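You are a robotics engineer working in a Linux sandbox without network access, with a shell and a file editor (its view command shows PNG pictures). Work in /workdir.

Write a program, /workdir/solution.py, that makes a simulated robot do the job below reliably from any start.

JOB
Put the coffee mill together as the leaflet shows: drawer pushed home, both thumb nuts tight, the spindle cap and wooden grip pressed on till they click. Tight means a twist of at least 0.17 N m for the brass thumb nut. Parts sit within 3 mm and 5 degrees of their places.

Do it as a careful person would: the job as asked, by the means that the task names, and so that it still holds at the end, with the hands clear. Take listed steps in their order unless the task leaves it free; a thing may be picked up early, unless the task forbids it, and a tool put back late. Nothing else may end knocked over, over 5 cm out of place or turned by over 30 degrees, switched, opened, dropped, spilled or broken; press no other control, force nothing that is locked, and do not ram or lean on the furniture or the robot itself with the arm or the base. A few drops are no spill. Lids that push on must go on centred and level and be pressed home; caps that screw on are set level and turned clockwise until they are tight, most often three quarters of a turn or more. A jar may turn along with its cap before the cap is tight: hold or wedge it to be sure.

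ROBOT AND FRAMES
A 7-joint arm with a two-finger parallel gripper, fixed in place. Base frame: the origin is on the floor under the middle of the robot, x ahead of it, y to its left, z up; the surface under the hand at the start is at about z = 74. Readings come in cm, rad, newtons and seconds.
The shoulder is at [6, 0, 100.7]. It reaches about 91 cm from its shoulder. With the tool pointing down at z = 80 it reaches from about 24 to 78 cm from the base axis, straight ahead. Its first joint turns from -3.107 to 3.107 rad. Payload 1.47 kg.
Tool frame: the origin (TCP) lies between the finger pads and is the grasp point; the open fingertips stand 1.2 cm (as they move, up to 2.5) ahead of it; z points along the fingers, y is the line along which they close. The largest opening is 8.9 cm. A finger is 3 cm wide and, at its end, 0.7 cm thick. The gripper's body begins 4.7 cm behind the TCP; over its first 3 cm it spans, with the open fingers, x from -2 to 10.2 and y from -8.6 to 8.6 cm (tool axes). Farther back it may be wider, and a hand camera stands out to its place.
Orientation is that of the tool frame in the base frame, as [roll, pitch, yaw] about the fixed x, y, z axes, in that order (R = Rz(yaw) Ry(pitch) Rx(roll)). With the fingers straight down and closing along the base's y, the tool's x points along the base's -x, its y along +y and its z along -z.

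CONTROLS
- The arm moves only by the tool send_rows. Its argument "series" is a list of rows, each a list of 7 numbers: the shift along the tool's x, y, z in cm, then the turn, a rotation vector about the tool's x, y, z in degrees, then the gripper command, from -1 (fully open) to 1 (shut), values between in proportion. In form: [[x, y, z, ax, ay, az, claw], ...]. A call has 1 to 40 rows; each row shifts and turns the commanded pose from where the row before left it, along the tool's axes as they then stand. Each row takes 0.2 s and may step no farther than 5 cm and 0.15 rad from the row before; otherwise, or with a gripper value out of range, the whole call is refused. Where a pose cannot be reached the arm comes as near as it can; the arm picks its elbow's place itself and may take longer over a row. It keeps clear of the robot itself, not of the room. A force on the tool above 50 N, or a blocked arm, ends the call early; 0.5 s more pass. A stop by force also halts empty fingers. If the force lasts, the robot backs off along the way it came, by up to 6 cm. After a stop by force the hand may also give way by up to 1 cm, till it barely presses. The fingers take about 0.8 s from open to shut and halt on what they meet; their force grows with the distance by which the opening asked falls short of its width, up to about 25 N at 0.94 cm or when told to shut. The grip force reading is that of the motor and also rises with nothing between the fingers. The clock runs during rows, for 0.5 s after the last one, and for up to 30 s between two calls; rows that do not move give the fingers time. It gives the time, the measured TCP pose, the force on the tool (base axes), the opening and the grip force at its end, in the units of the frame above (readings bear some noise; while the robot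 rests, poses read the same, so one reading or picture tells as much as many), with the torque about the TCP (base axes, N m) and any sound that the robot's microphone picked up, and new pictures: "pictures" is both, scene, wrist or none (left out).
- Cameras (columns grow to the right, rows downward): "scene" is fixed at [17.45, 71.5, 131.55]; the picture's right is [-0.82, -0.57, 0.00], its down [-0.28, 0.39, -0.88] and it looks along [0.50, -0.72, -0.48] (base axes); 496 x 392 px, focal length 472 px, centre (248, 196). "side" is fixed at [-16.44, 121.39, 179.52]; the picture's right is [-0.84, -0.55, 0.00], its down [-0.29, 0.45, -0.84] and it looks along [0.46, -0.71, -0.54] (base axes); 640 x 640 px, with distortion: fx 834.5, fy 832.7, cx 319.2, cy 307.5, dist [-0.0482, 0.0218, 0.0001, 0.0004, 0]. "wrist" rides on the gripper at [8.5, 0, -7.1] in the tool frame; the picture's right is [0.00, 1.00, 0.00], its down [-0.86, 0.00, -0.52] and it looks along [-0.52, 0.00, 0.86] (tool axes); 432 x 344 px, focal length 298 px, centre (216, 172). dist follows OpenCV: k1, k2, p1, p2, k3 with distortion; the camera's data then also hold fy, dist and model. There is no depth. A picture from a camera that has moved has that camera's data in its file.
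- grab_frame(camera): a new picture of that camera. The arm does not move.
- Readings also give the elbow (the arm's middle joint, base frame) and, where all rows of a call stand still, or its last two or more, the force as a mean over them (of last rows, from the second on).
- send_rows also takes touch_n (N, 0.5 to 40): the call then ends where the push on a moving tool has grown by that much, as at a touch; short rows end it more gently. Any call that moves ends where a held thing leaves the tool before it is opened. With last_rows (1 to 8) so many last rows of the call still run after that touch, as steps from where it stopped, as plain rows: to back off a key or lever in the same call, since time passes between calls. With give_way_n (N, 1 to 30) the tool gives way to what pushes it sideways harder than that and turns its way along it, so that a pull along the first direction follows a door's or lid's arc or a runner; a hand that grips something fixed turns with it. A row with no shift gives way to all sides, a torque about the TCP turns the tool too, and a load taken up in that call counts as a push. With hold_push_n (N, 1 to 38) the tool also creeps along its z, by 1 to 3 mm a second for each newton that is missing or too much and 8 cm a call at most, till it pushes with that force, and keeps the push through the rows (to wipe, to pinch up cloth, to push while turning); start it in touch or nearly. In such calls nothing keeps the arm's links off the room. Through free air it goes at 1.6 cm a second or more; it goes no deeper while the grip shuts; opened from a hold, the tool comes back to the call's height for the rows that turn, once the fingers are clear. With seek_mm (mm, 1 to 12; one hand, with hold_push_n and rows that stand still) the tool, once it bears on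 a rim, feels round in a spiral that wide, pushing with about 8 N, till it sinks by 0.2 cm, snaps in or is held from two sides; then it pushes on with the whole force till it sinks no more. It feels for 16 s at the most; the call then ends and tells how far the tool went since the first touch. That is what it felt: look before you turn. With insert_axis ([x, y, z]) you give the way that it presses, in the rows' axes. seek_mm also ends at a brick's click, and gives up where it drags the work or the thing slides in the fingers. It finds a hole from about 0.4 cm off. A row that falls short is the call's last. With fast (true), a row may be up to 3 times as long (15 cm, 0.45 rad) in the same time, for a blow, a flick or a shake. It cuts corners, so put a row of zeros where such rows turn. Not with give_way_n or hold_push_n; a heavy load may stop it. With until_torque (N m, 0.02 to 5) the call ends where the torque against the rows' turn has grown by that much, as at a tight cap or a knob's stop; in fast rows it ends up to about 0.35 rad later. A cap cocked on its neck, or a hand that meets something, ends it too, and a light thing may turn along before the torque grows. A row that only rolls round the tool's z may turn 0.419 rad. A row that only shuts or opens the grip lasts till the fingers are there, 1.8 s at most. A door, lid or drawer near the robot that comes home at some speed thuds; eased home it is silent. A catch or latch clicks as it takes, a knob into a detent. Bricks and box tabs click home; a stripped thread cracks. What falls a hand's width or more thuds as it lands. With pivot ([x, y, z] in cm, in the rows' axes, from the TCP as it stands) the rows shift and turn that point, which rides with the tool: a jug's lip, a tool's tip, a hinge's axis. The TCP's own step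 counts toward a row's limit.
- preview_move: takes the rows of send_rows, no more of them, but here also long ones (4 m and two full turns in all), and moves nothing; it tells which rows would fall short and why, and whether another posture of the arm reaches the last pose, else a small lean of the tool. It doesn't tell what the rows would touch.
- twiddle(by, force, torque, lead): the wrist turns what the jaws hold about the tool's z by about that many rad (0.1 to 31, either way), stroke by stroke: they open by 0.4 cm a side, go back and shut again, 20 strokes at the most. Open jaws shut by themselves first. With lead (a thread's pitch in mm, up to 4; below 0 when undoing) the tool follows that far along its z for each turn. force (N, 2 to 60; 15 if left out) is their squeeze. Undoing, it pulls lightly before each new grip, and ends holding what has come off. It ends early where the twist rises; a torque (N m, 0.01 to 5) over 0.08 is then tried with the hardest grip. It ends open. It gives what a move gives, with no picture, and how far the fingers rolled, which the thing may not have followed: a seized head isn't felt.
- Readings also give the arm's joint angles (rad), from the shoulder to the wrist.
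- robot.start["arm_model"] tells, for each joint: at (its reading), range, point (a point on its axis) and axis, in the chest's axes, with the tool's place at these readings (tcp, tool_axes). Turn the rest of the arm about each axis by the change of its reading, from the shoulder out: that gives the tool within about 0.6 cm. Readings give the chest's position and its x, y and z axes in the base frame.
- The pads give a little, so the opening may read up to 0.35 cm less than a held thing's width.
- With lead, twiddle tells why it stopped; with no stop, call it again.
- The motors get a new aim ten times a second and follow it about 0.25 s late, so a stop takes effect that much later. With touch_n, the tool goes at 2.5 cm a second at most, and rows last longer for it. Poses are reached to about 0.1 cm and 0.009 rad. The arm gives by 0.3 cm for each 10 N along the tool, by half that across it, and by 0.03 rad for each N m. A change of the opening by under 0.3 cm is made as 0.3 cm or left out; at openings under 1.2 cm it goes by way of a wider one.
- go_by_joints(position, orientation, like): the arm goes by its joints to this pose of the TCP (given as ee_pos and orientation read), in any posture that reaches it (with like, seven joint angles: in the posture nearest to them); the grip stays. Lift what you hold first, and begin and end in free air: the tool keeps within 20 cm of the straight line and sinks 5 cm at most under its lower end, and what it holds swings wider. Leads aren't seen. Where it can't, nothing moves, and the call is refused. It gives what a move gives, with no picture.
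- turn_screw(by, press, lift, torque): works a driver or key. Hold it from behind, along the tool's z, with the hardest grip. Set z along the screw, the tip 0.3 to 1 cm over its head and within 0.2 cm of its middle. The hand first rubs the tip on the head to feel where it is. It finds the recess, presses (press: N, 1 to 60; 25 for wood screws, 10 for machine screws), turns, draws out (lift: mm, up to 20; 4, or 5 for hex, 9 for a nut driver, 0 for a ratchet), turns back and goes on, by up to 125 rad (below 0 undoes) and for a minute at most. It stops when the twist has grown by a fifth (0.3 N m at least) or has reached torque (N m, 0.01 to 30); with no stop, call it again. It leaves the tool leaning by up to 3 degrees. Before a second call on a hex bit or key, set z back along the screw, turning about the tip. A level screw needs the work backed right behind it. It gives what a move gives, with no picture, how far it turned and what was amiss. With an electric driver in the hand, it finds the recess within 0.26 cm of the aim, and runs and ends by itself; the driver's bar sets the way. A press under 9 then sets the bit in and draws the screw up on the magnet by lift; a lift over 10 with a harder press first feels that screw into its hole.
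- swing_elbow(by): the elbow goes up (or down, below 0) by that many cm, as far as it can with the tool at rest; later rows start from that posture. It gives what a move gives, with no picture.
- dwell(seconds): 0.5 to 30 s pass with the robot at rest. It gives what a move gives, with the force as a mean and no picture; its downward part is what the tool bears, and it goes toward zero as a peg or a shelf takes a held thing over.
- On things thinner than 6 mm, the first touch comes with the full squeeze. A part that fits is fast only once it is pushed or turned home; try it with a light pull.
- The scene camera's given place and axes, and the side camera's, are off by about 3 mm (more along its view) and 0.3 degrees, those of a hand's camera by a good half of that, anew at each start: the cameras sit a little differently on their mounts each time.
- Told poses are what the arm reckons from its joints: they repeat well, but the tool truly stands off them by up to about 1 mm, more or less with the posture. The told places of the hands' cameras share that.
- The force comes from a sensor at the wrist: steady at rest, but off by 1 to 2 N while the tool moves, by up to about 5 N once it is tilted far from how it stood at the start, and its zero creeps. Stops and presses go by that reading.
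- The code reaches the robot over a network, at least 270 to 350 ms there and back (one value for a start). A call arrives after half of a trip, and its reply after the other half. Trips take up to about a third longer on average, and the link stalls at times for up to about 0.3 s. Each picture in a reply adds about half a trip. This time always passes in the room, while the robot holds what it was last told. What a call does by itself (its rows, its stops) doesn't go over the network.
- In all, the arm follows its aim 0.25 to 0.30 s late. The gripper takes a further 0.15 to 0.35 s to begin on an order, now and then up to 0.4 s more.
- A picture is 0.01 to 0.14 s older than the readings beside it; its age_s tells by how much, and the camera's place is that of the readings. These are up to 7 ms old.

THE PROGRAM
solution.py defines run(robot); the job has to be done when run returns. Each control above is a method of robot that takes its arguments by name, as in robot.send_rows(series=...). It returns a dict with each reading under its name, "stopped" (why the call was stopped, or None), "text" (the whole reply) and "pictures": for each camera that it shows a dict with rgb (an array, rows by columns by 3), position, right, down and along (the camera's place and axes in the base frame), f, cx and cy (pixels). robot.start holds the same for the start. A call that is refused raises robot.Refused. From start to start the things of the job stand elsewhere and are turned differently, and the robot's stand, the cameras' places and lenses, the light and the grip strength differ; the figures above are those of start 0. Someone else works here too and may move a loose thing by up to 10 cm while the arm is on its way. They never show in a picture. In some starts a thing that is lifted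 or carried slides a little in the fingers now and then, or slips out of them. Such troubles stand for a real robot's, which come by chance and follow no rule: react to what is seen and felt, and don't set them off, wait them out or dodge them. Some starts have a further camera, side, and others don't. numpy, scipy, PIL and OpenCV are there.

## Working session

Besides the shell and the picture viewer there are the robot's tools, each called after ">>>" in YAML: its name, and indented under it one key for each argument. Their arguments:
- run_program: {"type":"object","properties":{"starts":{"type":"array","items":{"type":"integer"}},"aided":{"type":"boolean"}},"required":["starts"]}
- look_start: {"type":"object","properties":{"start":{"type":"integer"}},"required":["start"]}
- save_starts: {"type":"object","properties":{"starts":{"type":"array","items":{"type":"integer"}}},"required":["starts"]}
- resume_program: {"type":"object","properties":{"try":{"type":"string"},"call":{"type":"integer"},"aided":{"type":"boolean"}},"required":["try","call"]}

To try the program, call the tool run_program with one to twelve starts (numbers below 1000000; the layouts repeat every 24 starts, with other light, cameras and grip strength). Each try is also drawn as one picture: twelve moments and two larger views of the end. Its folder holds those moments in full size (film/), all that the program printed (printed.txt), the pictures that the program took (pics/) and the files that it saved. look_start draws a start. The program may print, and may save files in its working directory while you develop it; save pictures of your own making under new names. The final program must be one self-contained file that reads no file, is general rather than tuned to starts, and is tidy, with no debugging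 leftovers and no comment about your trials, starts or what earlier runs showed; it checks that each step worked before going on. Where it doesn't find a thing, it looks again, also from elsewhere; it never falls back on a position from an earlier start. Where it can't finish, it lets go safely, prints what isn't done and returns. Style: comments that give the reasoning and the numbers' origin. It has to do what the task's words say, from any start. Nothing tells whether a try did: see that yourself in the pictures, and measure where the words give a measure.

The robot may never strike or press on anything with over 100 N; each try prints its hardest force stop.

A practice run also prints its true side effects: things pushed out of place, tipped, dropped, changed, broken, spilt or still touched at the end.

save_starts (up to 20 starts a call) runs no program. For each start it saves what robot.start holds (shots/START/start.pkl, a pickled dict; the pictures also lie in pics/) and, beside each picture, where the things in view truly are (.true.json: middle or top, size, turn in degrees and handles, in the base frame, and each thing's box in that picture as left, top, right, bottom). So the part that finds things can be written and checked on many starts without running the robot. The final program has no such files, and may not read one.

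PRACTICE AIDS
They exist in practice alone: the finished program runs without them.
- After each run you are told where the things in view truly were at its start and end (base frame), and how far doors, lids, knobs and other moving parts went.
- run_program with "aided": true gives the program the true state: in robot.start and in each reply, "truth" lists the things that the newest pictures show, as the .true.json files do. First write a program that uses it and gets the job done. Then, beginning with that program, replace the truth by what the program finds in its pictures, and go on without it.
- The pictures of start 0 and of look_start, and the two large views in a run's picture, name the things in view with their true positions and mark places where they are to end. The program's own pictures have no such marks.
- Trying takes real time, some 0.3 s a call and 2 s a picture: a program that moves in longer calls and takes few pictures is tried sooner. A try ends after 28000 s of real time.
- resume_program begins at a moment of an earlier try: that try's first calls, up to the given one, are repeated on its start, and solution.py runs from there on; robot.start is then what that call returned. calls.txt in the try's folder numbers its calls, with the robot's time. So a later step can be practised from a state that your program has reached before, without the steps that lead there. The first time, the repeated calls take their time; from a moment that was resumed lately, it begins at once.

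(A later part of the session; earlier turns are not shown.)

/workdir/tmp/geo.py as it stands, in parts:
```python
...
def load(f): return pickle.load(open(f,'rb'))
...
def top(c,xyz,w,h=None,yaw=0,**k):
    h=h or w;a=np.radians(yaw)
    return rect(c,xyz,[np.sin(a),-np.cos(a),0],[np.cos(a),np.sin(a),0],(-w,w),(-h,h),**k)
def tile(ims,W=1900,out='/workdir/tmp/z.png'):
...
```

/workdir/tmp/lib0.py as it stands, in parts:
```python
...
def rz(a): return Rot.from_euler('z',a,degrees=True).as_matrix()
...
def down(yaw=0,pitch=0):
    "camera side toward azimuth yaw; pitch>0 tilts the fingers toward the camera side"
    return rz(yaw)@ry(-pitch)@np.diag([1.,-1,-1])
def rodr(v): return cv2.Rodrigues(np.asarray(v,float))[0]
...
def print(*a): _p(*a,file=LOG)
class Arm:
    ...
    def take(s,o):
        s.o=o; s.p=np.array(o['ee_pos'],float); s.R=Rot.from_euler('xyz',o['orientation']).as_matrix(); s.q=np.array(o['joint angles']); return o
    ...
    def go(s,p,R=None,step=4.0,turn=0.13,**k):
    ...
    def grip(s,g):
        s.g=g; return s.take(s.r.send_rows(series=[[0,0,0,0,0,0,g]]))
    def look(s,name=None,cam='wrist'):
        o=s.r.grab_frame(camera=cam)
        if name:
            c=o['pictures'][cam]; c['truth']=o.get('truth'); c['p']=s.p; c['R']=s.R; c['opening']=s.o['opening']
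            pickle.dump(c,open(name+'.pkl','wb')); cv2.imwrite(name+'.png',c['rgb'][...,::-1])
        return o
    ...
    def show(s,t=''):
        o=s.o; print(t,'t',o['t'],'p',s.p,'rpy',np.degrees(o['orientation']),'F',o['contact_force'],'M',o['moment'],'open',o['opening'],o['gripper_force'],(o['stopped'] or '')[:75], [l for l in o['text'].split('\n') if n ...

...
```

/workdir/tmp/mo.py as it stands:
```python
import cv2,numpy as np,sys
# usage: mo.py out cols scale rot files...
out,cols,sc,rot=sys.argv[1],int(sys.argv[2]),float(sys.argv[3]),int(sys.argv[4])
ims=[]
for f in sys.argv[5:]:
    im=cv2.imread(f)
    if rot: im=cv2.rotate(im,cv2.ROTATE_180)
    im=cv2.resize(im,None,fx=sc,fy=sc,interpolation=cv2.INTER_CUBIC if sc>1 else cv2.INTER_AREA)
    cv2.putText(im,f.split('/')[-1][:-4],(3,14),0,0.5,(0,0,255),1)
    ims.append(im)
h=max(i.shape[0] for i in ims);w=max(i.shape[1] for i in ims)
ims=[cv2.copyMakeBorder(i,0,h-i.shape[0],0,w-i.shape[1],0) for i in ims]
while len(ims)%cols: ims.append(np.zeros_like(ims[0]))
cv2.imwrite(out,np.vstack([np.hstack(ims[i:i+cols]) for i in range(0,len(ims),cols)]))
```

>>> resume_program:
  try: "013_start37"
  call: 70
  aided: true

```text
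start 37: the program crashed; ended at 181 s after 22 calls; force stops 0; side effects: none; picture: runs/014_start37/film.png
truly, at the start (base frame, cm): coffee mill middle [68.6, -6.4, 81.9], turned -93.0 degrees; ring burr middle [73.3, 16.7, 76.1], turned 145.0 degrees; mill spindle middle [69.5, 10.5, 81.4], turned -90.0 degrees; coil spring middle [61.9, 26.2, 75.8], turned 46.0 degrees; spring collar middle [63.0, 14.5, 75.8], turned -90.0 degrees; bean hopper middle [72.3, 27.8, 76.9], turned -90.0 degrees; brass pillar middle [70.6, 38.7, 76.3], turned 28.0 degrees; hopper lid middle [75.1, -26.2, 75.9], turned -90.0 degrees; brass pillar middle [73.3, 6.6, 76.3], turned 100.0 degrees; hopper lid middle [67.3, -26.2, 75.9], turned -90.0 degrees; iron bridge middle [51.0, 21.0, 76.0], turned -90.0 degrees; bearing bush middle [57.0, 20.0, 75.5], turned -90.0 degrees; setting wheel middle [56.5, 13.0, 75.8], turned -90.0 degrees; fibre washer middle [52.0, -24.0, 75.7], turned -90.0 degrees; crank handle middle [58.5, -26.0, 76.4], turned -90.0 degrees; mill drawer middle [70.7, -39.4, 77.2], turned 85.0 degrees
truly, at the end (base frame, cm): coffee mill middle [68.6, -6.4, 81.9], turned -93.0 degrees; ring burr middle [68.9, -6.4, 83.1], turned 149.0 degrees; mill spindle middle [68.9, -6.4, 86.6], turned -93.0 degrees; coil spring middle [68.9, -6.5, 85.4], turned 44.0 degrees; spring collar middle [68.9, -6.4, 86.8], turned -88.0 degrees; bean hopper middle [72.3, 27.8, 76.9], turned -90.0 degrees; brass pillar middle [70.6, 38.7, 76.3], turned 28.0 degrees; hopper lid middle [75.1, -26.2, 75.9], turned -90.0 degrees; brass pillar middle [69.3, 0.4, 85.3], turned -128.0 degrees; hopper lid middle [67.3, -26.2, 75.9], turned -90.0 degrees; iron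 bridge middle [51.0, 21.0, 76.0], turned -90.0 degrees; bearing bush middle [57.0, 20.0, 75.5], turned -90.0 degrees; setting wheel middle [56.5, 13.0, 75.8], turned -90.0 degrees; fibre washer middle [52.0, -24.0, 75.7], turned -90.0 degrees; crank handle middle [58.5, -26.0, 76.4], turned -90.0 degrees; mill drawer middle [70.7, -39.4, 77.2], turned 85.0 degrees
Traceback (most recent call last):
  File "solution.py", line 133, in run
    for f in (p1,p2,hopper): f()
                             ~^^
  File "solution.py", line 117, in p2
    def p2(): do('pillar2',[70.6,38.7],74,1.6,3.2,M+6.8*ex,89.9,82.8,0,-3-90,pitch=0)
              ~~^^^^^^^^^^^^^^^^^^^^^^^^^^^^^^^^^^^^^^^^^^^^^^^^^^^^^^^^^^^^^^^^^^^^^
  File "solution.py", line 104, in do
    move(p[:2],p[2],down(yaw,pitch)); A.grip(1); A.show(name+' grip')
    ~~~~^^^^^^^^^^^^^^^^^^^^^^^^^^^^
  File "solution.py", line 97, in move
    if r>=66: A.go([*xy,z+8],R)
              ~~~~^^^^^^^^^^^^^
  File "solution.py", line 58, in go
    if 'out of reach' in o['text']: print('SHORT',p,s.p); s.cp,s.cR=s.p,s.R; assert np.linalg.norm(p-s.p)<3
                                                                                    ^^^^^^^^^^^^^^^^^^^^^^^
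AssertionError
```

```bash
cd /workdir; cat runs/014_start37/log.txt; tail -5 runs/014_start37/calls.txt; sed -i "s/82.8,0,-3-90,pitch=0)/82.8,31,-3,pitch=25)/; s/for f in (p1,p2,hopper)/for f in (p2,hopper)/" tmp/t2.py; cat tmp/lib0.py tmp/t2.py > solution.py; grep -n . runs/014_start37/calls.txt | sed -n 68,95p | cut -c1-150
```

```text
pillar1 grip t 145.5 p [73.26  6.53 79.8 ] rpy [179.91  -0.23 -40.34] F [0.3, 0.2, 1.6] M [0.02, 0.03, 0.0] open 1.61 28.0  ['mean force: [0.39, 0.19, 1.26]']
  foot at 83.06 t 169.2 p [69.25  0.47 88.81] rpy [179.74  -0.17  87.09] F [0.1, -0.2, 1.6] M [0.03, 0.01, 0.01] open 1.56 27.9 stopped in row 11: the force on the tool changed by as much as was asked; t []
  foot at 83.06 t 170.5 p [69.25  0.47 88.81] rpy [179.74  -0.17  87.09] F [-1.3, -0.4, 3.7] M [0.05, 0.06, 0.01] open 1.56 27.9  []
    [('coffee mill', [68.6, -6.4, 81.9], -93.0, 0), ('mill spindle', [68.9, -6.4, 86.6], -93.0, 0), ('brass pillar', [70.6, 38.7, 76.3], 28.0, 0), ('brass pillar', [69.3, 0.4, 85.3], -128.0, 0)]
SHORT [70.6  38.7  87.75] [66.22 36.17 93.11]
88 174.2 s grab_frame
89 174.7 s grab_frame
90 176.4 s send_rows
91 179.7 s send_rows
92 181.1 s send_rows
68:68 135.5 s send_rows
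69:69 135.8 s grab_frame
70:70 136.3 s grab_frame
71:71 137.7 s send_rows
72:72 139.9 s send_rows
73:73 142.1 s send_rows
74:74 143.8 s send_rows
75:75 145.5 s send_rows
76:76 148.1 s send_rows
77:77 149.4 s send_rows
78:78 151.0 s send_rows
79:79 155.5 s send_rows
80:80 156.7 s send_rows
81:81 157.1 s grab_frame
82:82 166.1 s send_rows
83:83 169.2 s send_rows
84:84 170.5 s send_rows
85:85 170.8 s grab_frame
86:86 172.2 s send_rows
87:87 173.8 s send_rows
88:88 174.2 s grab_frame
89:89 174.7 s grab_frame
90:90 176.4 s send_rows
91:91 179.7 s send_rows
92:92 181.1 s send_rows
```

>>> resume_program:
  try: "014_start37"
  call: 89
  aided: true

```text
start 37: the program ran to its end; ended at 249 s after 45 calls; force stops 0; side effects: none; picture: runs/015_start37/film.png
truly, at the start (base frame, cm): coffee mill middle [68.6, -6.4, 81.9], turned -93.0 degrees; ring burr middle [73.3, 16.7, 76.1], turned 145.0 degrees; mill spindle middle [69.5, 10.5, 81.4], turned -90.0 degrees; coil spring middle [61.9, 26.2, 75.8], turned 46.0 degrees; spring collar middle [63.0, 14.5, 75.8], turned -90.0 degrees; bean hopper middle [72.3, 27.8, 76.9], turned -90.0 degrees; brass pillar middle [70.6, 38.7, 76.3], turned 28.0 degrees; hopper lid middle [75.1, -26.2, 75.9], turned -90.0 degrees; brass pillar middle [73.3, 6.6, 76.3], turned 100.0 degrees; hopper lid middle [67.3, -26.2, 75.9], turned -90.0 degrees; iron bridge middle [51.0, 21.0, 76.0], turned -90.0 degrees; bearing bush middle [57.0, 20.0, 75.5], turned -90.0 degrees; setting wheel middle [56.5, 13.0, 75.8], turned -90.0 degrees; fibre washer middle [52.0, -24.0, 75.7], turned -90.0 degrees; crank handle middle [58.5, -26.0, 76.4], turned -90.0 degrees; mill drawer middle [70.7, -39.4, 77.2],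 turned 85.0 degrees
truly, at the end (base frame, cm): coffee mill middle [68.6, -6.4, 81.9], turned -93.0 degrees; ring burr middle [68.9, -6.4, 83.1], turned 150.0 degrees; mill spindle middle [68.9, -6.4, 86.6], turned -93.0 degrees; coil spring middle [68.9, -6.5, 85.4], turned 44.0 degrees; spring collar middle [68.9, -6.4, 86.8], turned -88.0 degrees; bean hopper middle [68.8, -6.5, 85.5], turned -114.0 degrees; brass pillar middle [66.9, 17.7, 75.6], turned 66.0 degrees; hopper lid middle [75.1, -26.2, 75.9], turned -90.0 degrees; brass pillar middle [69.2, 0.4, 85.3], turned -131.0 degrees; hopper lid middle [67.3, -26.2, 75.9], turned -90.0 degrees; iron bridge middle [51.0, 21.0, 76.0], turned -90.0 degrees; bearing bush middle [57.0, 20.0, 75.5], turned -90.0 degrees; setting wheel middle [56.5, 13.0, 75.8], turned -90.0 degrees; fibre washer middle [52.0, -24.0, 75.7], turned -90.0 degrees; crank handle middle [58.5, -26.0, 76.4], turned -90.0 degrees; mill drawer middle [70.7, -39.4, 77.2], turned 85.0 degrees
```

```bash
cd /workdir; cat runs/015_start37/log.txt | cut -c1-330; tail -1 runs/015_start37/calls.txt; python tmp/mo.py tmp/z.png 4 1 0 runs/015_start37/pillar2_[ab].png runs/015_start37/hop*.png
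```

```text
pillar2 grip t 184.9 p [69.58 38.1  79.45] rpy [-179.97  -24.81   31.  ] F [-0.3, -0.1, -0.2] M [0.0, -0.06, 0.0] open 1.61 28.2  ['mean force: [-0.37, -0.21, -0.05]']
  foot at 86.78 t 201.7 p [ 67.55 -12.96  92.29] rpy [179.97 -24.87  16.21] F [-0.7, 0.1, 0.2] M [-0.05, -0.03, 0.0] open 0.0 23.0 stopped in row 27: the force on the tool changed by as much as was asked; t []
  foot at 86.79 t 203.2 p [ 67.57 -12.97  92.3 ] rpy [179.97 -24.87  16.21] F [-0.5, 0.4, 0.0] M [-0.09, -0.05, -0.04] open 0.0 21.7 stopped in row 4: the force on the tool changed by as much as was asked; th []
SLIP?
    [('coffee mill', [68.6, -6.4, 81.9], -93.0, 0), ('mill spindle', [68.9, -6.4, 86.6], -93.0, 0), ('brass pillar', [66.9, 17.7, 75.6], 66.0, 90), ('brass pillar', [69.2, 0.4, 85.3], -131.0, 0)]
hopper grip t 222.2 p [66.8  25.82 80.1 ] rpy [-160.08    0.11  -70.19] F [-1.2, -0.1, -0.3] M [-0.07, 0.06, -0.01] open 0.68 28.2  ['mean force: [-0.89, -0.02, -0.36]']
    [('coffee mill', [68.6, -6.4, 81.9], -93.0, 0), ('mill spindle', [68.9, -6.4, 86.6], -93.0, 0), ('bean hopper', [72.3, 27.7, 77.0], -91.0, 1)]
lift t 224.7 p [66.78 25.81 83.09] rpy [-160.08    0.11  -70.19] F [-0.1, 0.0, -2.4] M [-0.06, 0.06, 0.0] open 0.68 28.1  []
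    [('coffee mill', [68.6, -6.4, 81.9], -93.0, 0), ('mill spindle', [68.9, -6.4, 86.6], -93.0, 0), ('bean hopper', [72.3, 27.7, 80.0], -91.0, 1)]
    [('coffee mill', [68.6, -6.4, 81.9], -93.0, 0), ('mill spindle', [68.9, -6.4, 86.6], -93.0, 0), ('bean hopper', [69.0, -6.5, 97.0], -114.0, 1)]
down t 235.2 p [63.1  -6.14 93.29] rpy [-159.97   -0.17  -92.99] F [-0.3, 0.1, -2.2] M [-0.03, 0.05, 0.0] open 0.68 27.5  []
    [('coffee mill', [68.6, -6.4, 81.9], -93.0, 0), ('mill spindle', [68.9, -6.4, 86.6], -93.0, 0), ('bean hopper', [68.9, -6.5, 90.1], -114.0, 1)]
down t 242.5 p [62.98 -6.1  88.69] rpy [-159.97   -0.17  -93.11] F [-0.3, 0.5, -1.1] M [-0.08, 0.11, -0.01] open 0.68 27.6 stopped in row 27: the force on the tool changed by as much as was asked; t []
    [('coffee mill', [68.6, -6.4, 81.9], -93.0, 0), ('mill spindle', [68.9, -6.4, 86.6], -93.0, 0), ('bean hopper', [68.8, -6.5, 85.6], -114.0, 2)]
    [('coffee mill', [68.6, -6.4, 81.9], -93.0, 0), ('mill spindle', [68.9, -6.4, 86.6], -93.0, 0), ('bean hopper', [68.8, -6.5, 85.5], -114.0, 0)]
134 248.4 s grab_frame
```

View /workdir/tmp/z.png

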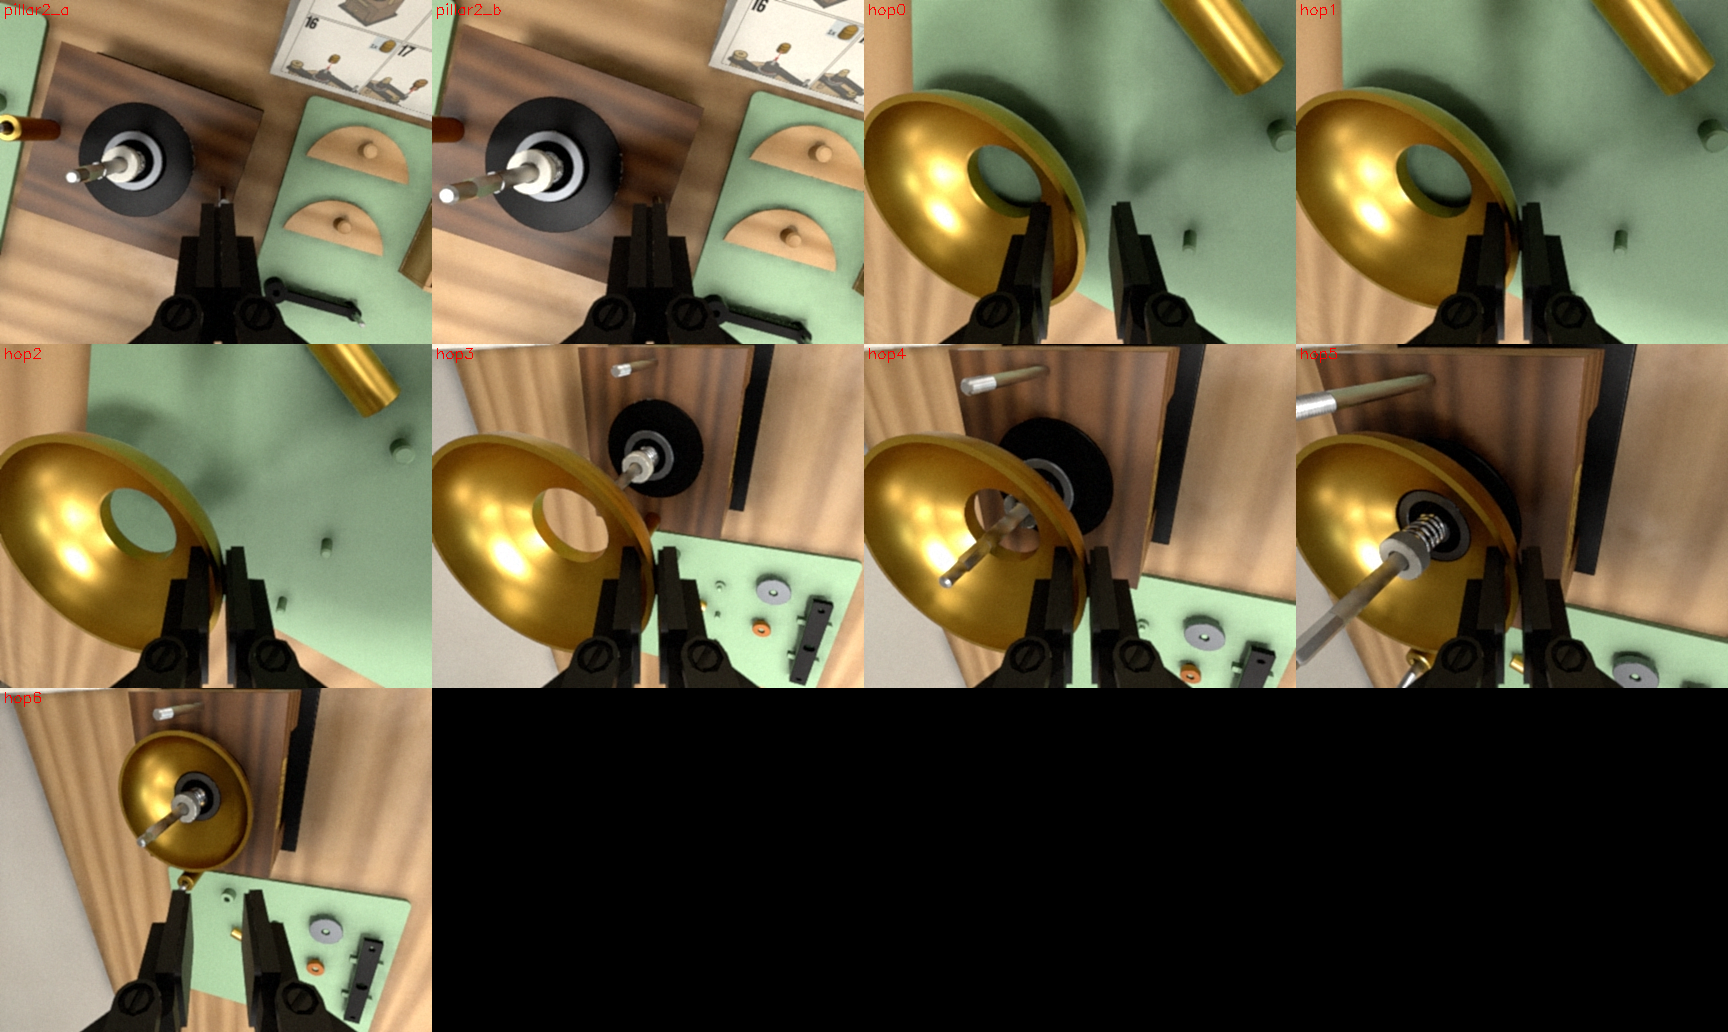

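```bash
cd /workdir
cd tmp; python -c "
from geo import *
c=load('../runs/015_start37/hop2.pkl'); print([t for t in c['truth'] if 'pillar' in t['name']])
c2=load('../runs/015_start37/hop0.pkl')
tile([top(c,[66.9,17.7,75.6],4),top(c2,[66.9,17.7,75.6],4)])"
```

```text
[{'name': 'brass pillar', 'centre': [66.9, 17.7, 75.6], 'size': [1.6, 1.6, 4.7], 'yaw': 66.0, 'tilt': 90, 'foot_top_z': [74.5, 76.7]}, {'name': 'brass pillar', 'centre': [69.2, 0.4, 85.3], 'size': [1.6, 1.6, 4.7], 'yaw': -131.0, 'tilt': 0, 'foot_top_z': [83.0, 87.7]}]
```

View /workdir/tmp/z.png

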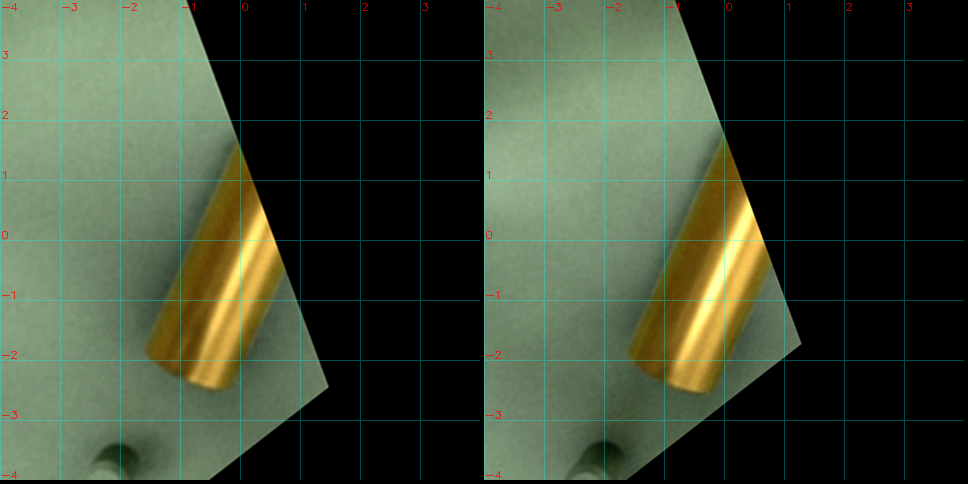

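```bash
cd /workdir; cat > tmp/t3a.py <<'EOF'

def G(w): return float(np.clip(1-2*w/8.89,-1,1))
def tip(w): return np.interp(w,[0,1.1,2.2,3.6,5.3,7.07,8.89],[2.47,2.54,2.57,2.45,2.25,1.87,1.25])
def run(robot):
    A=Arm(robot)
    M=np.array([68.9,-6.4]); ex=rz(-93)[:2,0]; ey=rz(-93)[:2,1]
    def tr(name): print('   ',[(t['name'],t['centre'],t['yaw'],t['tilt']) for t in robot.grab_frame(camera='scene')['truth'] if name[:4] in t['name'] or 'spindle' in t['name'] or 'coffee' in t['name']])
    def move(p,R,hi=100):
        def inn(p,z):
            r=np.linalg.norm(p[:2]-np.array([6,0])); return [*(p[:2] if r<64 else [6,0]+(p[:2]-np.array([6,0]))*64/r),z]
        p=np.array(p,float)
        if A.cp[2]<hi-1: A.go(A.cp+[0,0,min(6,hi-A.cp[2])]); A.go(inn(A.cp,hi))
        A.go(inn(p,hi),R)
        if p[2]+6<hi: A.go(p+[0,0,6])
        A.go(p,R)
    def held(w):
        if abs(A.o['opening']-w)>.15: A.show('LOST'); raise SystemExit
    def pick(name,pt,R,w,pre=1.2):
        A.g=G(w+pre); p=np.array(pt)-R[:,2]*tip(w); move(p,R); A.grip(1); A.show(name+' grip'); A.look(name+'_g'); A.go(p+[0,0,2],step=1); A.show('lift'); held(w)
    def put(name,pt,R,w,up,F=4,hi=101,n=2):
        p=np.array(pt)-R[:,2]*tip(w); move(p+[0,0,up+.4],R,hi); A.look(name+'_a'); held(w)
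        for i in range(n):
            A.go(p-[0,0,.5],step=.15,touch_n=F); A.show(f'  above seat {A.p[2]-p[2]:.2f}')
            if A.p[2]-p[2]<.15: break
        A.look(name+'_b')
    def leave(name,w,pre=1.0):
        A.grip(G(w+pre)); A.go([*A.cp[:2],max(99,A.cp[2]+3)]); A.look(name+'_c'); tr(name)
    def p2():
        u=rz(-24)[:,0]; c=np.array([66.9,17.7,75.6])
        pick('pillar',c-1.6*u+[0,0,.5],down(-24,50),1.6)
        put('pillar',np.r_[M+6.8*ex,83+2.35+1.6]+.5*rz(-93)[:,0],down(-93,-40),1.6,6.9,hi=103); leave('pillar',1.6)
    def bridge():
        pick('bridge',[51,21-3.6,75.5],down(90),2.2)
        put('bridge',np.r_[M+3.6*ex,87.6],down(87),2.2,5.7); leave('bridge',2.2)
    def bush():
        pick('bush',[57,20,75.6],down(0),2.4)
        put('bush',np.r_[M,88.55],down(-3),2.4,5.7); leave('bush',2.4)
    def nut(k):
        xy,s=[([56.4,40.6],1),([48.3,38.6],-1)][k]
        pick('nut',[*xy,74.4],down(0),2.5)
        put('nut',np.r_[M+6.8*s*ex,88.9],down(-3-90*s),2.5,1.4,n=1)
        o=A.take(robot.twiddle(by=25,lead=1.0,torque=.25,force=25)); A.show('twiddle'); A.cp,A.cR=A.p,A.R; A.look('nut_t')
EOF
cp tmp/t3a.py tmp/t3.py; echo "    p2(); bridge(); bush(); nut(0)" >> tmp/t3.py; cat tmp/lib0.py tmp/t3.py > solution.py
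```

```text
(no output)
```

>>> resume_program:
  try: "015_start37"
  call: 134
  aided: true

```text
start 37: the program ran to its end; ended at 267 s after 6 calls; force stops 2, the hardest at 50 N; side effects: none; picture: runs/016_start37/film.png
truly, at the start (base frame, cm): coffee mill middle [68.6, -6.4, 81.9], turned -93.0 degrees; ring burr middle [73.3, 16.7, 76.1], turned 145.0 degrees; mill spindle middle [69.5, 10.5, 81.4], turned -90.0 degrees; coil spring middle [61.9, 26.2, 75.8], turned 46.0 degrees; spring collar middle [63.0, 14.5, 75.8], turned -90.0 degrees; bean hopper middle [72.3, 27.8, 76.9], turned -90.0 degrees; brass pillar middle [70.6, 38.7, 76.3], turned 28.0 degrees; hopper lid middle [75.1, -26.2, 75.9], turned -90.0 degrees; brass pillar middle [73.3, 6.6, 76.3], turned 100.0 degrees; hopper lid middle [67.3, -26.2, 75.9], turned -90.0 degrees; iron bridge middle [51.0, 21.0, 76.0], turned -90.0 degrees; bearing bush middle [57.0, 20.0, 75.5], turned -90.0 degrees; setting wheel middle [56.5, 13.0, 75.8], turned -90.0 degrees; fibre washer middle [52.0, -24.0, 75.7], turned -90.0 degrees; crank handle middle [58.5, -26.0, 76.4], turned -90.0 degrees; mill drawer middle [70.7, -39.4, 77.2], turned 85.0 degrees
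truly, at the end (base frame, cm): coffee mill middle [68.7, -6.4, 81.9], turned -93.0 degrees; ring burr middle [69.0, -6.4, 83.1], turned 149.0 degrees; mill spindle middle [69.0, -6.3, 86.6], turned -90.0 degrees; coil spring middle [68.8, -6.4, 85.4], turned 41.0 degrees; spring collar middle [69.0, -6.4, 86.8], turned -87.0 degrees; bean hopper middle [72.3, 27.8, 76.9], turned -90.0 degrees; brass pillar middle [67.6, -38.6, 76.0], turned -92.0 degrees; hopper lid middle [75.1, -26.2, 75.9], turned -90.0 degrees; brass pillar middle [69.3, 0.5, 85.3], turned -132.0 degrees; hopper lid middle [67.3, -26.2, 75.9], turned -90.0 degrees; iron bridge middle [51.0, 21.0, 76.0], turned -90.0 degrees; bearing bush middle [57.0, 20.0, 75.5], turned -90.0 degrees; setting wheel middle [56.5, 13.0, 75.8], turned -90.0 degrees; fibre washer middle [52.0, -24.0, 75.7], turned -90.0 degrees; crank handle middle [58.5, -26.0, 76.4], turned -90.0 degrees; mill drawer middle [70.7, -39.4, 77.2], turned 85.0 degrees
```

```bash
cd /workdir; d=runs/016_start37; cat $d/log.txt | cut -c1-420; tail -1 $d/calls.txt; python tmp/mo.py tmp/z.png 4 1 0 $(ls -tr $d/*.png | grep -v film)
```

```text
pillar grip t 265.1 p [63.66 19.12 77.78] rpy [-179.91  -50.02  -24.18] F [-0.6, -0.1, -1.2] M [-0.1, -0.15, 0.06] open 0.0 22.7  ['mean force: [-0.56, 0.04, -1.23]', 'stops so far: 2, the hardest at 50 N']
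lift t 266.9 p [63.72 19.16 79.8 ] rpy [-179.91  -49.9   -24.29] F [-0.8, -0.2, -1.0] M [-0.09, -0.15, 0.07] open 0.0 22.5  ['stops so far: 2, the hardest at 50 N']
LOST t 266.9 p [63.72 19.16 79.8 ] rpy [-179.91  -49.9   -24.29] F [-0.8, -0.2, -1.0] M [-0.09, -0.15, 0.07] open 0.0 22.5  ['stops so far: 2, the hardest at 50 N']
140 266.9 s send_rows
```

View /workdir/tmp/z.png

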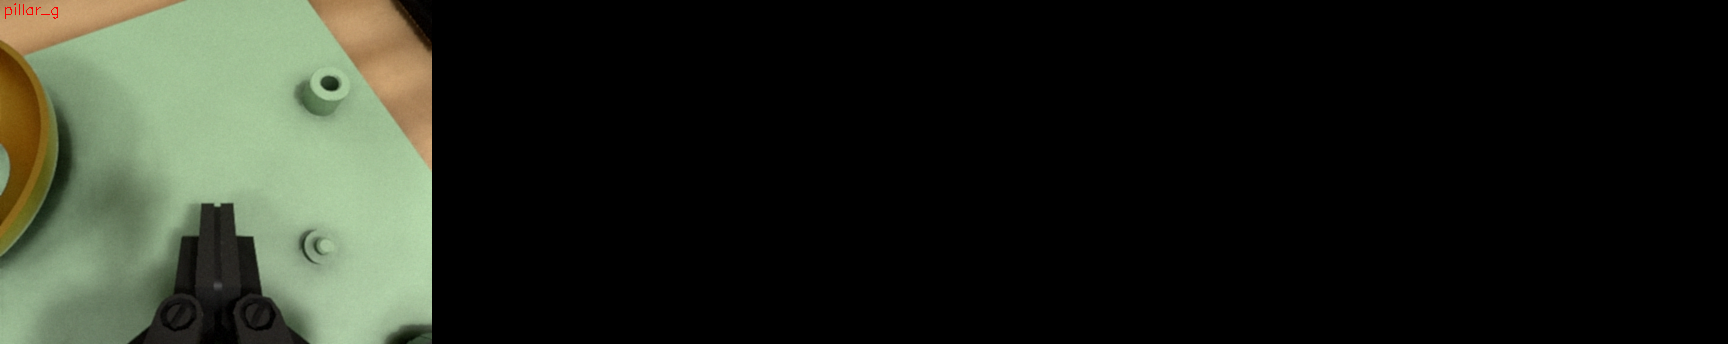

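View /workdir/runs/016_start37/film.png

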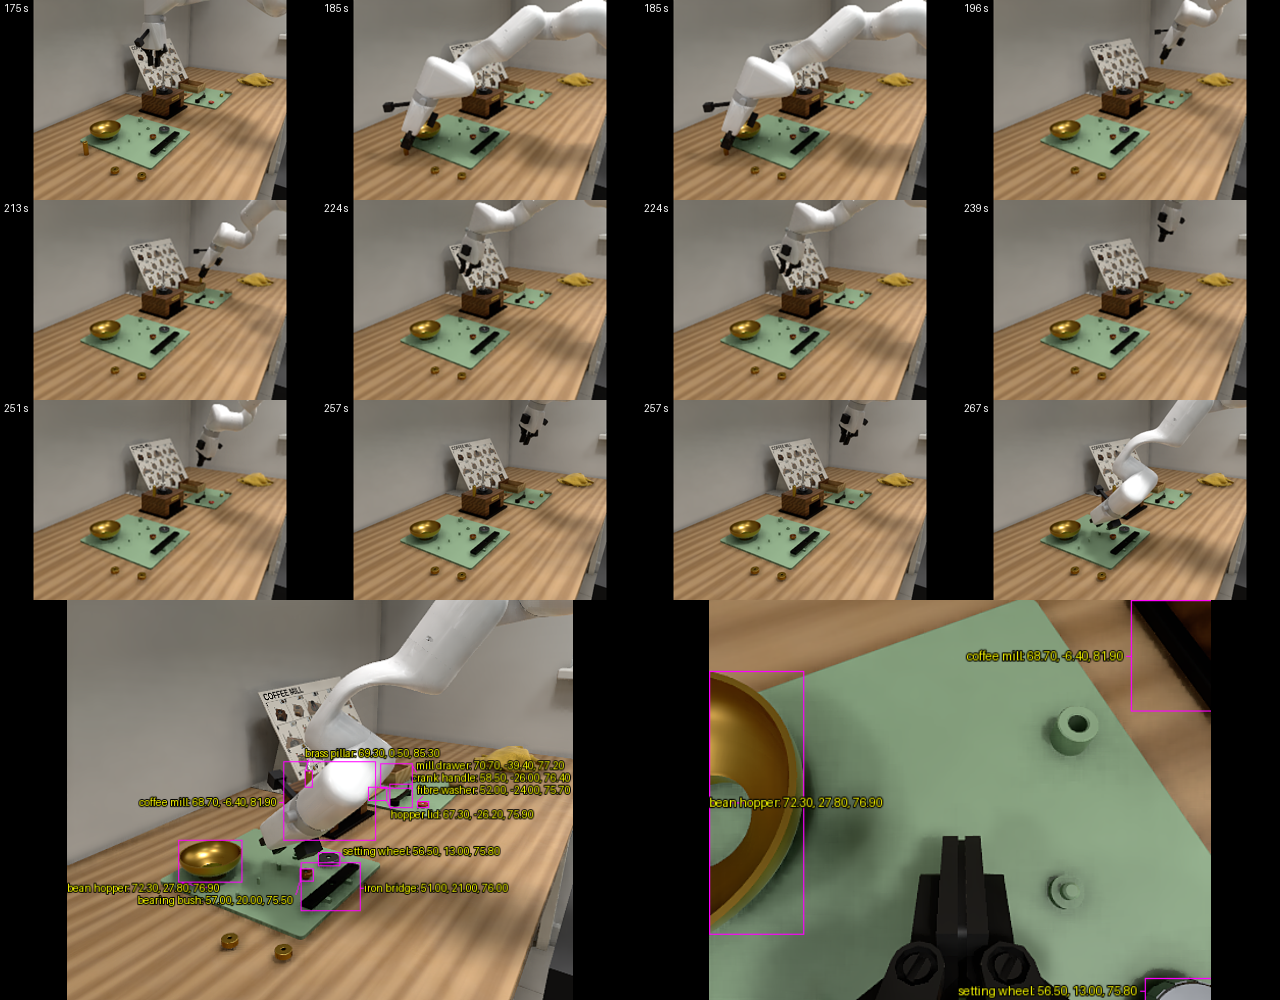

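```bash
cd /workdir; cat runs/016_start37/printed.txt | head -20; paste <(sed -n 88,136p runs/015_start37/calls.txt) <(sed -n 88,136p runs/016_start37/calls.txt) | cut -c1-150
```

```text
88 174.7 s grab_frame	88 174.7 s grab_frame
89 175.2 s grab_frame	89 175.2 s grab_frame
90 177.2 s send_rows	90 177.2 s send_rows
91 180.2 s send_rows	91 180.2 s send_rows
92 182.0 s send_rows	92 182.0 s send_rows
93 183.5 s send_rows	93 183.5 s send_rows
94 184.9 s send_rows	94 184.9 s send_rows
95 186.6 s send_rows	95 186.6 s send_rows
96 187.8 s send_rows	96 187.8 s send_rows
97 189.9 s send_rows	97 189.9 s send_rows
98 192.0 s send_rows	98 194.0 s send_rows
99 195.0 s send_rows	99 196.4 s send_rows
100 195.3 s grab_frame	100 196.7 s grab_frame
101 201.7 s send_rows	101 206.5 s send_rows
102 203.2 s send_rows	102 212.7 s send_rows
103 203.5 s grab_frame	103 213.0 s grab_frame
104 205.9 s send_rows	104 214.6 s send_rows
105 207.3 s send_rows	105 215.8 s send_rows
106 207.6 s grab_frame	106 216.2 s grab_frame
107 208.0 s grab_frame	107 216.6 s grab_frame
108 209.8 s send_rows	108 218.4 s send_rows
109 212.9 s send_rows	109 221.5 s send_rows
110 215.5 s send_rows	110 224.1 s send_rows
111 218.2 s send_rows	111 225.7 s send_rows
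112 220.0 s send_rows	112 227.5 s send_rows
113 220.4 s grab_frame	113 227.8 s grab_frame
114 222.2 s send_rows	114 230.4 s send_rows
115 222.5 s grab_frame	115 230.8 s grab_frame
116 223.1 s grab_frame	116 231.3 s grab_frame
117 224.7 s send_rows	117 232.9 s send_rows
118 225.0 s grab_frame	118 233.3 s grab_frame
119 225.5 s grab_frame	119 233.7 s grab_frame
120 227.7 s send_rows	120 235.9 s send_rows
121 230.4 s send_rows	121 238.5 s send_rows
122 230.8 s grab_frame	122 238.9 s grab_frame
123 231.3 s grab_frame	123 239.4 s grab_frame
124 235.2 s send_rows	124 243.3 s send_rows
125 235.6 s grab_frame	125 243.7 s grab_frame
126 236.1 s grab_frame	126 244.2 s grab_frame
127 242.5 s send_rows	127 250.8 s send_rows
128 242.8 s grab_frame	128 251.1 s grab_frame
129 243.4 s grab_frame	129 251.7 s grab_frame
130 245.0 s send_rows	130 253.3 s send_rows
131 246.3 s send_rows	131 254.6 s send_rows
132 247.6 s send_rows	132 255.9 s send_rows
133 247.9 s grab_frame	133 256.2 s grab_frame
134 248.4 s grab_frame	134 256.6 s grab_frame
	135 260.2 s send_rows
	136 262.3 s send_rows
```

```bash
cd /workdir; cat >> tmp/t3a.py <<'EOF'
    def p1():
        pick('pillar1',[73.3,6.6,77.0],down(-40),1.6,.8)
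        put('pillar1',np.r_[M-6.8*ex,86.0],down(87),1.6,6.9); leave('pillar1',1.6)
    def p2():
        pick('pillar2',np.r_[70.6,38.7,76.8]+.4*rz(31)[:,0],down(31,25),1.6)
        put('pillar2',np.r_[M+6.8*ex,85.8]+.4*rz(-3)[:,0],down(-3,25),1.6,6.9); leave('pillar2',1.6)
    def hopper():
        def pose(c,z,az,lean=20):
            u=rz(az)[:,0]
            R=rodr(np.radians(lean)*np.cross([0,0,1],u))@down(az+90)
            tp=np.array([*c,z+4.2])+5.45*u+R[:,2]*1.3
            return tp-R[:,2]*tip(.4),R
        A.g=G(2.4); p,R=pose([72.3,27.8],74.8,200)
        A.go([*A.cp[:2],100]); A.go([60,10,100],down(-60))
        A.go([*p[:2],100],R); A.go(p-R[:,2]*4); A.go(p,step=1); A.grip(1); A.show('hopper grip')
        A.go(p+[0,0,3],step=1)
        A.go(p+[0,0,20]); p,R=pose(M,94.8,177); A.go(p,R); held(.68)
        p,R=pose(M,88,177); A.go(p,step=.5,touch_n=4); A.show('down')
        p,R=pose(M,82.5,177); A.go(p,step=.2,touch_n=4); A.show('down')
        A.grip(G(2.0)); A.go(A.cp-R[:,2]*5); A.go(A.cp+[0,0,7]); A.look('hop6'); tr('bean')
EOF
cp tmp/t3a.py tmp/t3.py; echo "    p1(); p2(); hopper(); bridge(); bush(); nut(0)" >> tmp/t3.py; cat tmp/lib0.py tmp/t3.py > solution.py
```

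```text
(no output)
```

>>> resume_program:
  try: "013_start85"
  call: 70
  aided: true

```text
start 85: the program crashed; ended at 232 s after 53 calls; force stops 0; side effects: none; picture: runs/017_start85/film.png
truly, at the start (base frame, cm): coffee mill middle [68.6, -6.4, 81.9], turned -93.0 degrees; ring burr middle [73.3, 16.7, 76.1], turned 145.0 degrees; mill spindle middle [69.5, 10.5, 81.4], turned -90.0 degrees; coil spring middle [61.9, 26.2, 75.8], turned 46.0 degrees; spring collar middle [63.0, 14.5, 75.8], turned -90.0 degrees; bean hopper middle [72.3, 27.8, 76.9], turned -90.0 degrees; brass pillar middle [70.6, 38.7, 76.3], turned 28.0 degrees; hopper lid middle [75.1, -26.2, 75.9], turned -90.0 degrees; brass pillar middle [73.3, 6.6, 76.3], turned 100.0 degrees; hopper lid middle [67.3, -26.2, 75.9], turned -90.0 degrees; iron bridge middle [51.0, 21.0, 76.0], turned -90.0 degrees; bearing bush middle [57.0, 20.0, 75.5], turned -90.0 degrees; setting wheel middle [56.5, 13.0, 75.8], turned -90.0 degrees; fibre washer middle [52.0, -24.0, 75.7], turned -90.0 degrees; crank handle middle [58.5, -26.0, 76.4], turned -90.0 degrees; mill drawer middle [70.7, -39.4, 77.2], turned 85.0 degrees
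truly, at the end (base frame, cm): coffee mill middle [68.6, -6.4, 81.9], turned -93.0 degrees; ring burr middle [68.9, -6.4, 83.1], turned 145.0 degrees; mill spindle middle [68.8, -6.4, 86.6], turned -93.0 degrees; coil spring middle [68.8, -6.3, 85.4], turned 47.0 degrees; spring collar middle [68.9, -6.4, 86.8], turned -89.0 degrees; bean hopper middle [68.9, -6.4, 85.5], turned -113.0 degrees; brass pillar middle [68.5, -13.2, 85.3], turned -11.0 degrees; hopper lid middle [75.1, -26.2, 75.9], turned -90.0 degrees; brass pillar middle [69.2, 0.4, 85.3], turned -129.0 degrees; hopper lid middle [67.3, -26.2, 75.9], turned -90.0 degrees; iron bridge middle [51.0, 21.0, 76.0], turned -90.0 degrees; bearing bush middle [57.0, 20.0, 75.5], turned -90.0 degrees; setting wheel middle [56.5, 13.0, 75.8], turned -90.0 degrees; fibre washer middle [52.0, -24.0, 75.7], turned -90.0 degrees; crank handle middle [58.5, -26.0, 76.4], turned -90.0 degrees; mill drawer middle [70.7, -39.4, 77.2], turned 85.0 degrees
Traceback (most recent call last):
  File "solution.py", line 148, in run
    p1(); p2(); hopper(); bridge(); bush(); nut(0)
                          ~~~~~~^^
  File "solution.py", line 118, in bridge
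    pick('bridge',[51,21-3.6,75.5],down(90),2.2)
    ~~~~^^^^^^^^^^^^^^^^^^^^^^^^^^^^^^^^^^^^^^^^
  File "solution.py", line 104, in pick
    A.g=G(w+pre); p=np.array(pt)-R[:,2]*tip(w); move(p,R); A.grip(1); A.show(name+' grip'); A.look(name+'_g'); A.go(p+[0,0,2],step=1); A.show('lift'); held(w)
                                                ~~~~^^^^^
  File "solution.py", line 98, in move
    A.go(inn(p,hi),R)
    ~~~~^^^^^^^^^^^^^
  File "solution.py", line 58, in go
    if 'out of reach' in o['text']: print('SHORT',p,s.p); s.cp,s.cR=s.p,s.R; assert np.linalg.norm(p-s.p)<3
                                                                                    ^^^^^^^^^^^^^^^^^^^^^^^
AssertionError
```

```bash
cd /workdir; d=runs/017_start85; cat $d/log.txt | cut -c1-520; tail -1 $d/calls.txt; python tmp/mo.py tmp/z.png 5 .85 0 $(ls -tr $d/*.png | grep -v film)
```

```text
pillar1 grip t 136.2 p [73.29  6.58 79.56] rpy [179.79   0.   -40.11] F [-0.3, 0.3, -0.4] M [-0.03, -0.07, 0.0] open 1.6 27.6  ['mean force: [-0.34, 0.28, -0.44]']
lift t 138.0 p [73.3   6.57 81.58] rpy [179.79   0.   -40.11] F [-0.3, 0.0, -0.9] M [-0.01, -0.04, 0.0] open 1.6 28.3  []
  above seat 6.73 t 149.6 p [69.27  0.33 95.28] rpy [179.79   0.    86.8 ] F [-0.1, -0.4, -0.1] M [0.03, 0.05, -0.01] open 1.6 27.6 stopped in row 7: the force on the tool changed by as much as was asked; th []
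  above seat 0.92 t 158.5 p [69.25  0.33 89.47] rpy [179.79   0.    86.8 ] F [-0.1, 0.1, -0.8] M [-0.02, 0.01, -0.01] open 1.6 28.1 stopped in row 40: the force on the tool changed by as much as was asked; t []
    [('coffee mill', [68.6, -6.4, 81.9], -93.0, 0), ('mill spindle', [68.8, -6.4, 86.6], -93.0, 0), ('brass pillar', [70.6, 38.7, 76.3], 28.0, 0), ('brass pillar', [69.2, 0.4, 85.3], -129.0, 0)]
pillar2 grip t 172.9 p [69.94 38.42 79.11] rpy [-179.79  -25.1    30.88] F [0.0, 0.1, -0.4] M [0.0, -0.04, -0.01] open 1.6 28.1  ['mean force: [-0.12, 0.08, -0.38]']
lift t 174.9 p [69.95 38.31 81.12] rpy [-179.79  -24.98   30.88] F [0.0, 0.3, -0.8] M [-0.02, 0.0, -0.02] open 1.6 27.3  []
  above seat 6.67 t 185.6 p [ 67.83 -13.2   94.78] rpy [179.79 -25.1   -2.69] F [-0.6, 0.1, -0.8] M [0.01, -0.01, -0.01] open 1.6 27.7 stopped in row 7: the force on the tool changed by as much as was asked; th []
  above seat 5.47 t 188.6 p [ 67.83 -13.18  93.58] rpy [179.79 -25.1   -2.69] F [-1.2, 0.0, -0.6] M [0.01, -0.01, -0.01] open 1.6 27.7 stopped in row 10: the force on the tool changed by as much as was asked; t []
    [('coffee mill', [68.6, -6.4, 81.9], -93.0, 0), ('mill spindle', [68.8, -6.4, 86.6], -93.0, 0), ('brass pillar', [68.5, -13.2, 85.3], -11.0, 0), ('brass pillar', [69.2, 0.4, 85.3], -129.0, 0)]
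hopper grip t 204.6 p [66.75 25.76 80.09] rpy [-160.31    0.    -70.02] F [-1.0, -0.2, -0.2] M [-0.02, 0.06, -0.01] open 0.64 27.6  ['mean force: [-0.66, -0.17, -0.2]']
down t 214.6 p [63.06 -6.07 93.24] rpy [-159.91    0.17  -93.11] F [0.3, 0.1, -2.0] M [0.0, 0.15, 0.0] open 0.64 27.8  []
down t 220.7 p [62.98 -6.11 88.68] rpy [-159.8     0.11  -93.11] F [-0.3, 0.1, -0.1] M [0.0, 0.05, 0.0] open 0.64 27.9 stopped in row 26: the force on the tool changed by as much as was asked; t []
    [('coffee mill', [68.6, -6.4, 81.9], -93.0, 0), ('mill spindle', [68.8, -6.4, 86.6], -93.0, 0), ('bean hopper', [68.9, -6.4, 85.5], -113.0, 0)]
SHORT [ 51.   17.4 100. ] [ 54.29   9.84 100.13]
123 232.0 s send_rows
```

View /workdir/tmp/z.png

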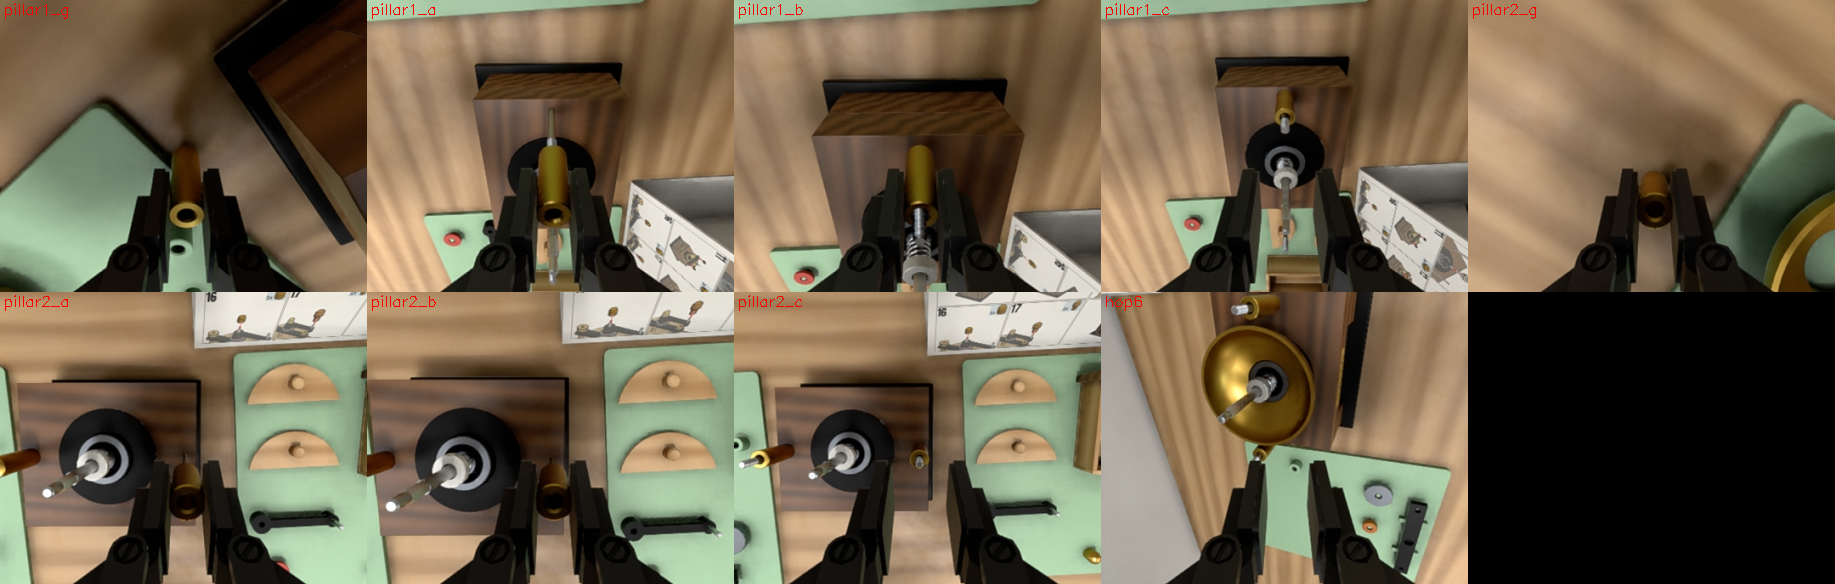

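```bash
cd /workdir; python - <<'EOF'
s=open('tmp/t3a.py').read()
s=s.replace("        A.go(inn(p,hi),R)\n","""        ya=lambda R: np.degrees(np.arctan2(R[1,0],R[0,0]))
        if abs(ya(R)-ya(A.cR))>150: A.go((A.cp+inn(p,hi))/2,down((ya(R)+ya(A.cR))/2))
        A.go(inn(p,hi),R)
""")
open('tmp/t3a.py','w').write(s)
EOF
cp tmp/t3a.py tmp/t3.py; echo "    bridge(); bush(); nut(0)" >> tmp/t3.py; cat tmp/lib0.py tmp/t3.py > solution.py; tail -6 runs/017_start85/calls.txt
```

```text
118 222.2 s send_rows
119 223.6 s send_rows
120 225.0 s send_rows
121 225.5 s grab_frame
122 226.1 s grab_frame
123 232.0 s send_rows
```

>>> resume_program:
  try: "017_start85"
  call: 122
  aided: true

```text
start 85: the program ran to its end; ended at 384 s after 57 calls; force stops 0; side effects: none; picture: runs/018_start85/film.png
truly, at the start (base frame, cm): coffee mill middle [68.6, -6.4, 81.9], turned -93.0 degrees; ring burr middle [73.3, 16.7, 76.1], turned 145.0 degrees; mill spindle middle [69.5, 10.5, 81.4], turned -90.0 degrees; coil spring middle [61.9, 26.2, 75.8], turned 46.0 degrees; spring collar middle [63.0, 14.5, 75.8], turned -90.0 degrees; bean hopper middle [72.3, 27.8, 76.9], turned -90.0 degrees; brass pillar middle [70.6, 38.7, 76.3], turned 28.0 degrees; hopper lid middle [75.1, -26.2, 75.9], turned -90.0 degrees; brass pillar middle [73.3, 6.6, 76.3], turned 100.0 degrees; hopper lid middle [67.3, -26.2, 75.9], turned -90.0 degrees; iron bridge middle [51.0, 21.0, 76.0], turned -90.0 degrees; bearing bush middle [57.0, 20.0, 75.5], turned -90.0 degrees; setting wheel middle [56.5, 13.0, 75.8], turned -90.0 degrees; fibre washer middle [52.0, -24.0, 75.7], turned -90.0 degrees; crank handle middle [58.5, -26.0, 76.4], turned -90.0 degrees;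 mill drawer middle [70.7, -39.4, 77.2], turned 85.0 degrees
truly, at the end (base frame, cm): coffee mill middle [68.6, -6.4, 81.9], turned -93.0 degrees; ring burr middle [68.9, -6.4, 83.1], turned 145.0 degrees; mill spindle middle [68.9, -6.4, 86.7], turned -93.0 degrees; coil spring middle [68.8, -6.4, 85.4], turned 47.0 degrees; spring collar middle [68.9, -6.4, 86.8], turned -89.0 degrees; bean hopper middle [68.9, -6.4, 85.5], turned -113.0 degrees; brass pillar middle [68.5, -13.2, 85.3], turned -11.0 degrees; hopper lid middle [75.1, -26.2, 75.9], turned -90.0 degrees; brass pillar middle [69.2, 0.4, 85.3], turned -129.0 degrees; hopper lid middle [67.3, -26.2, 75.9], turned -90.0 degrees; iron bridge middle [68.9, -6.5, 88.1], turned -93.0 degrees; bearing bush middle [68.9, -6.4, 89.2], turned -93.0 degrees; setting wheel middle [56.5, 13.0, 75.8], turned -90.0 degrees; fibre washer middle [52.0, -24.0, 75.7], turned -90.0 degrees; crank handle middle [58.5, -26.0, 76.4], turned -90.0 degrees; mill drawer middle [70.7, -39.4, 77.2], turned 85.0 degrees
```

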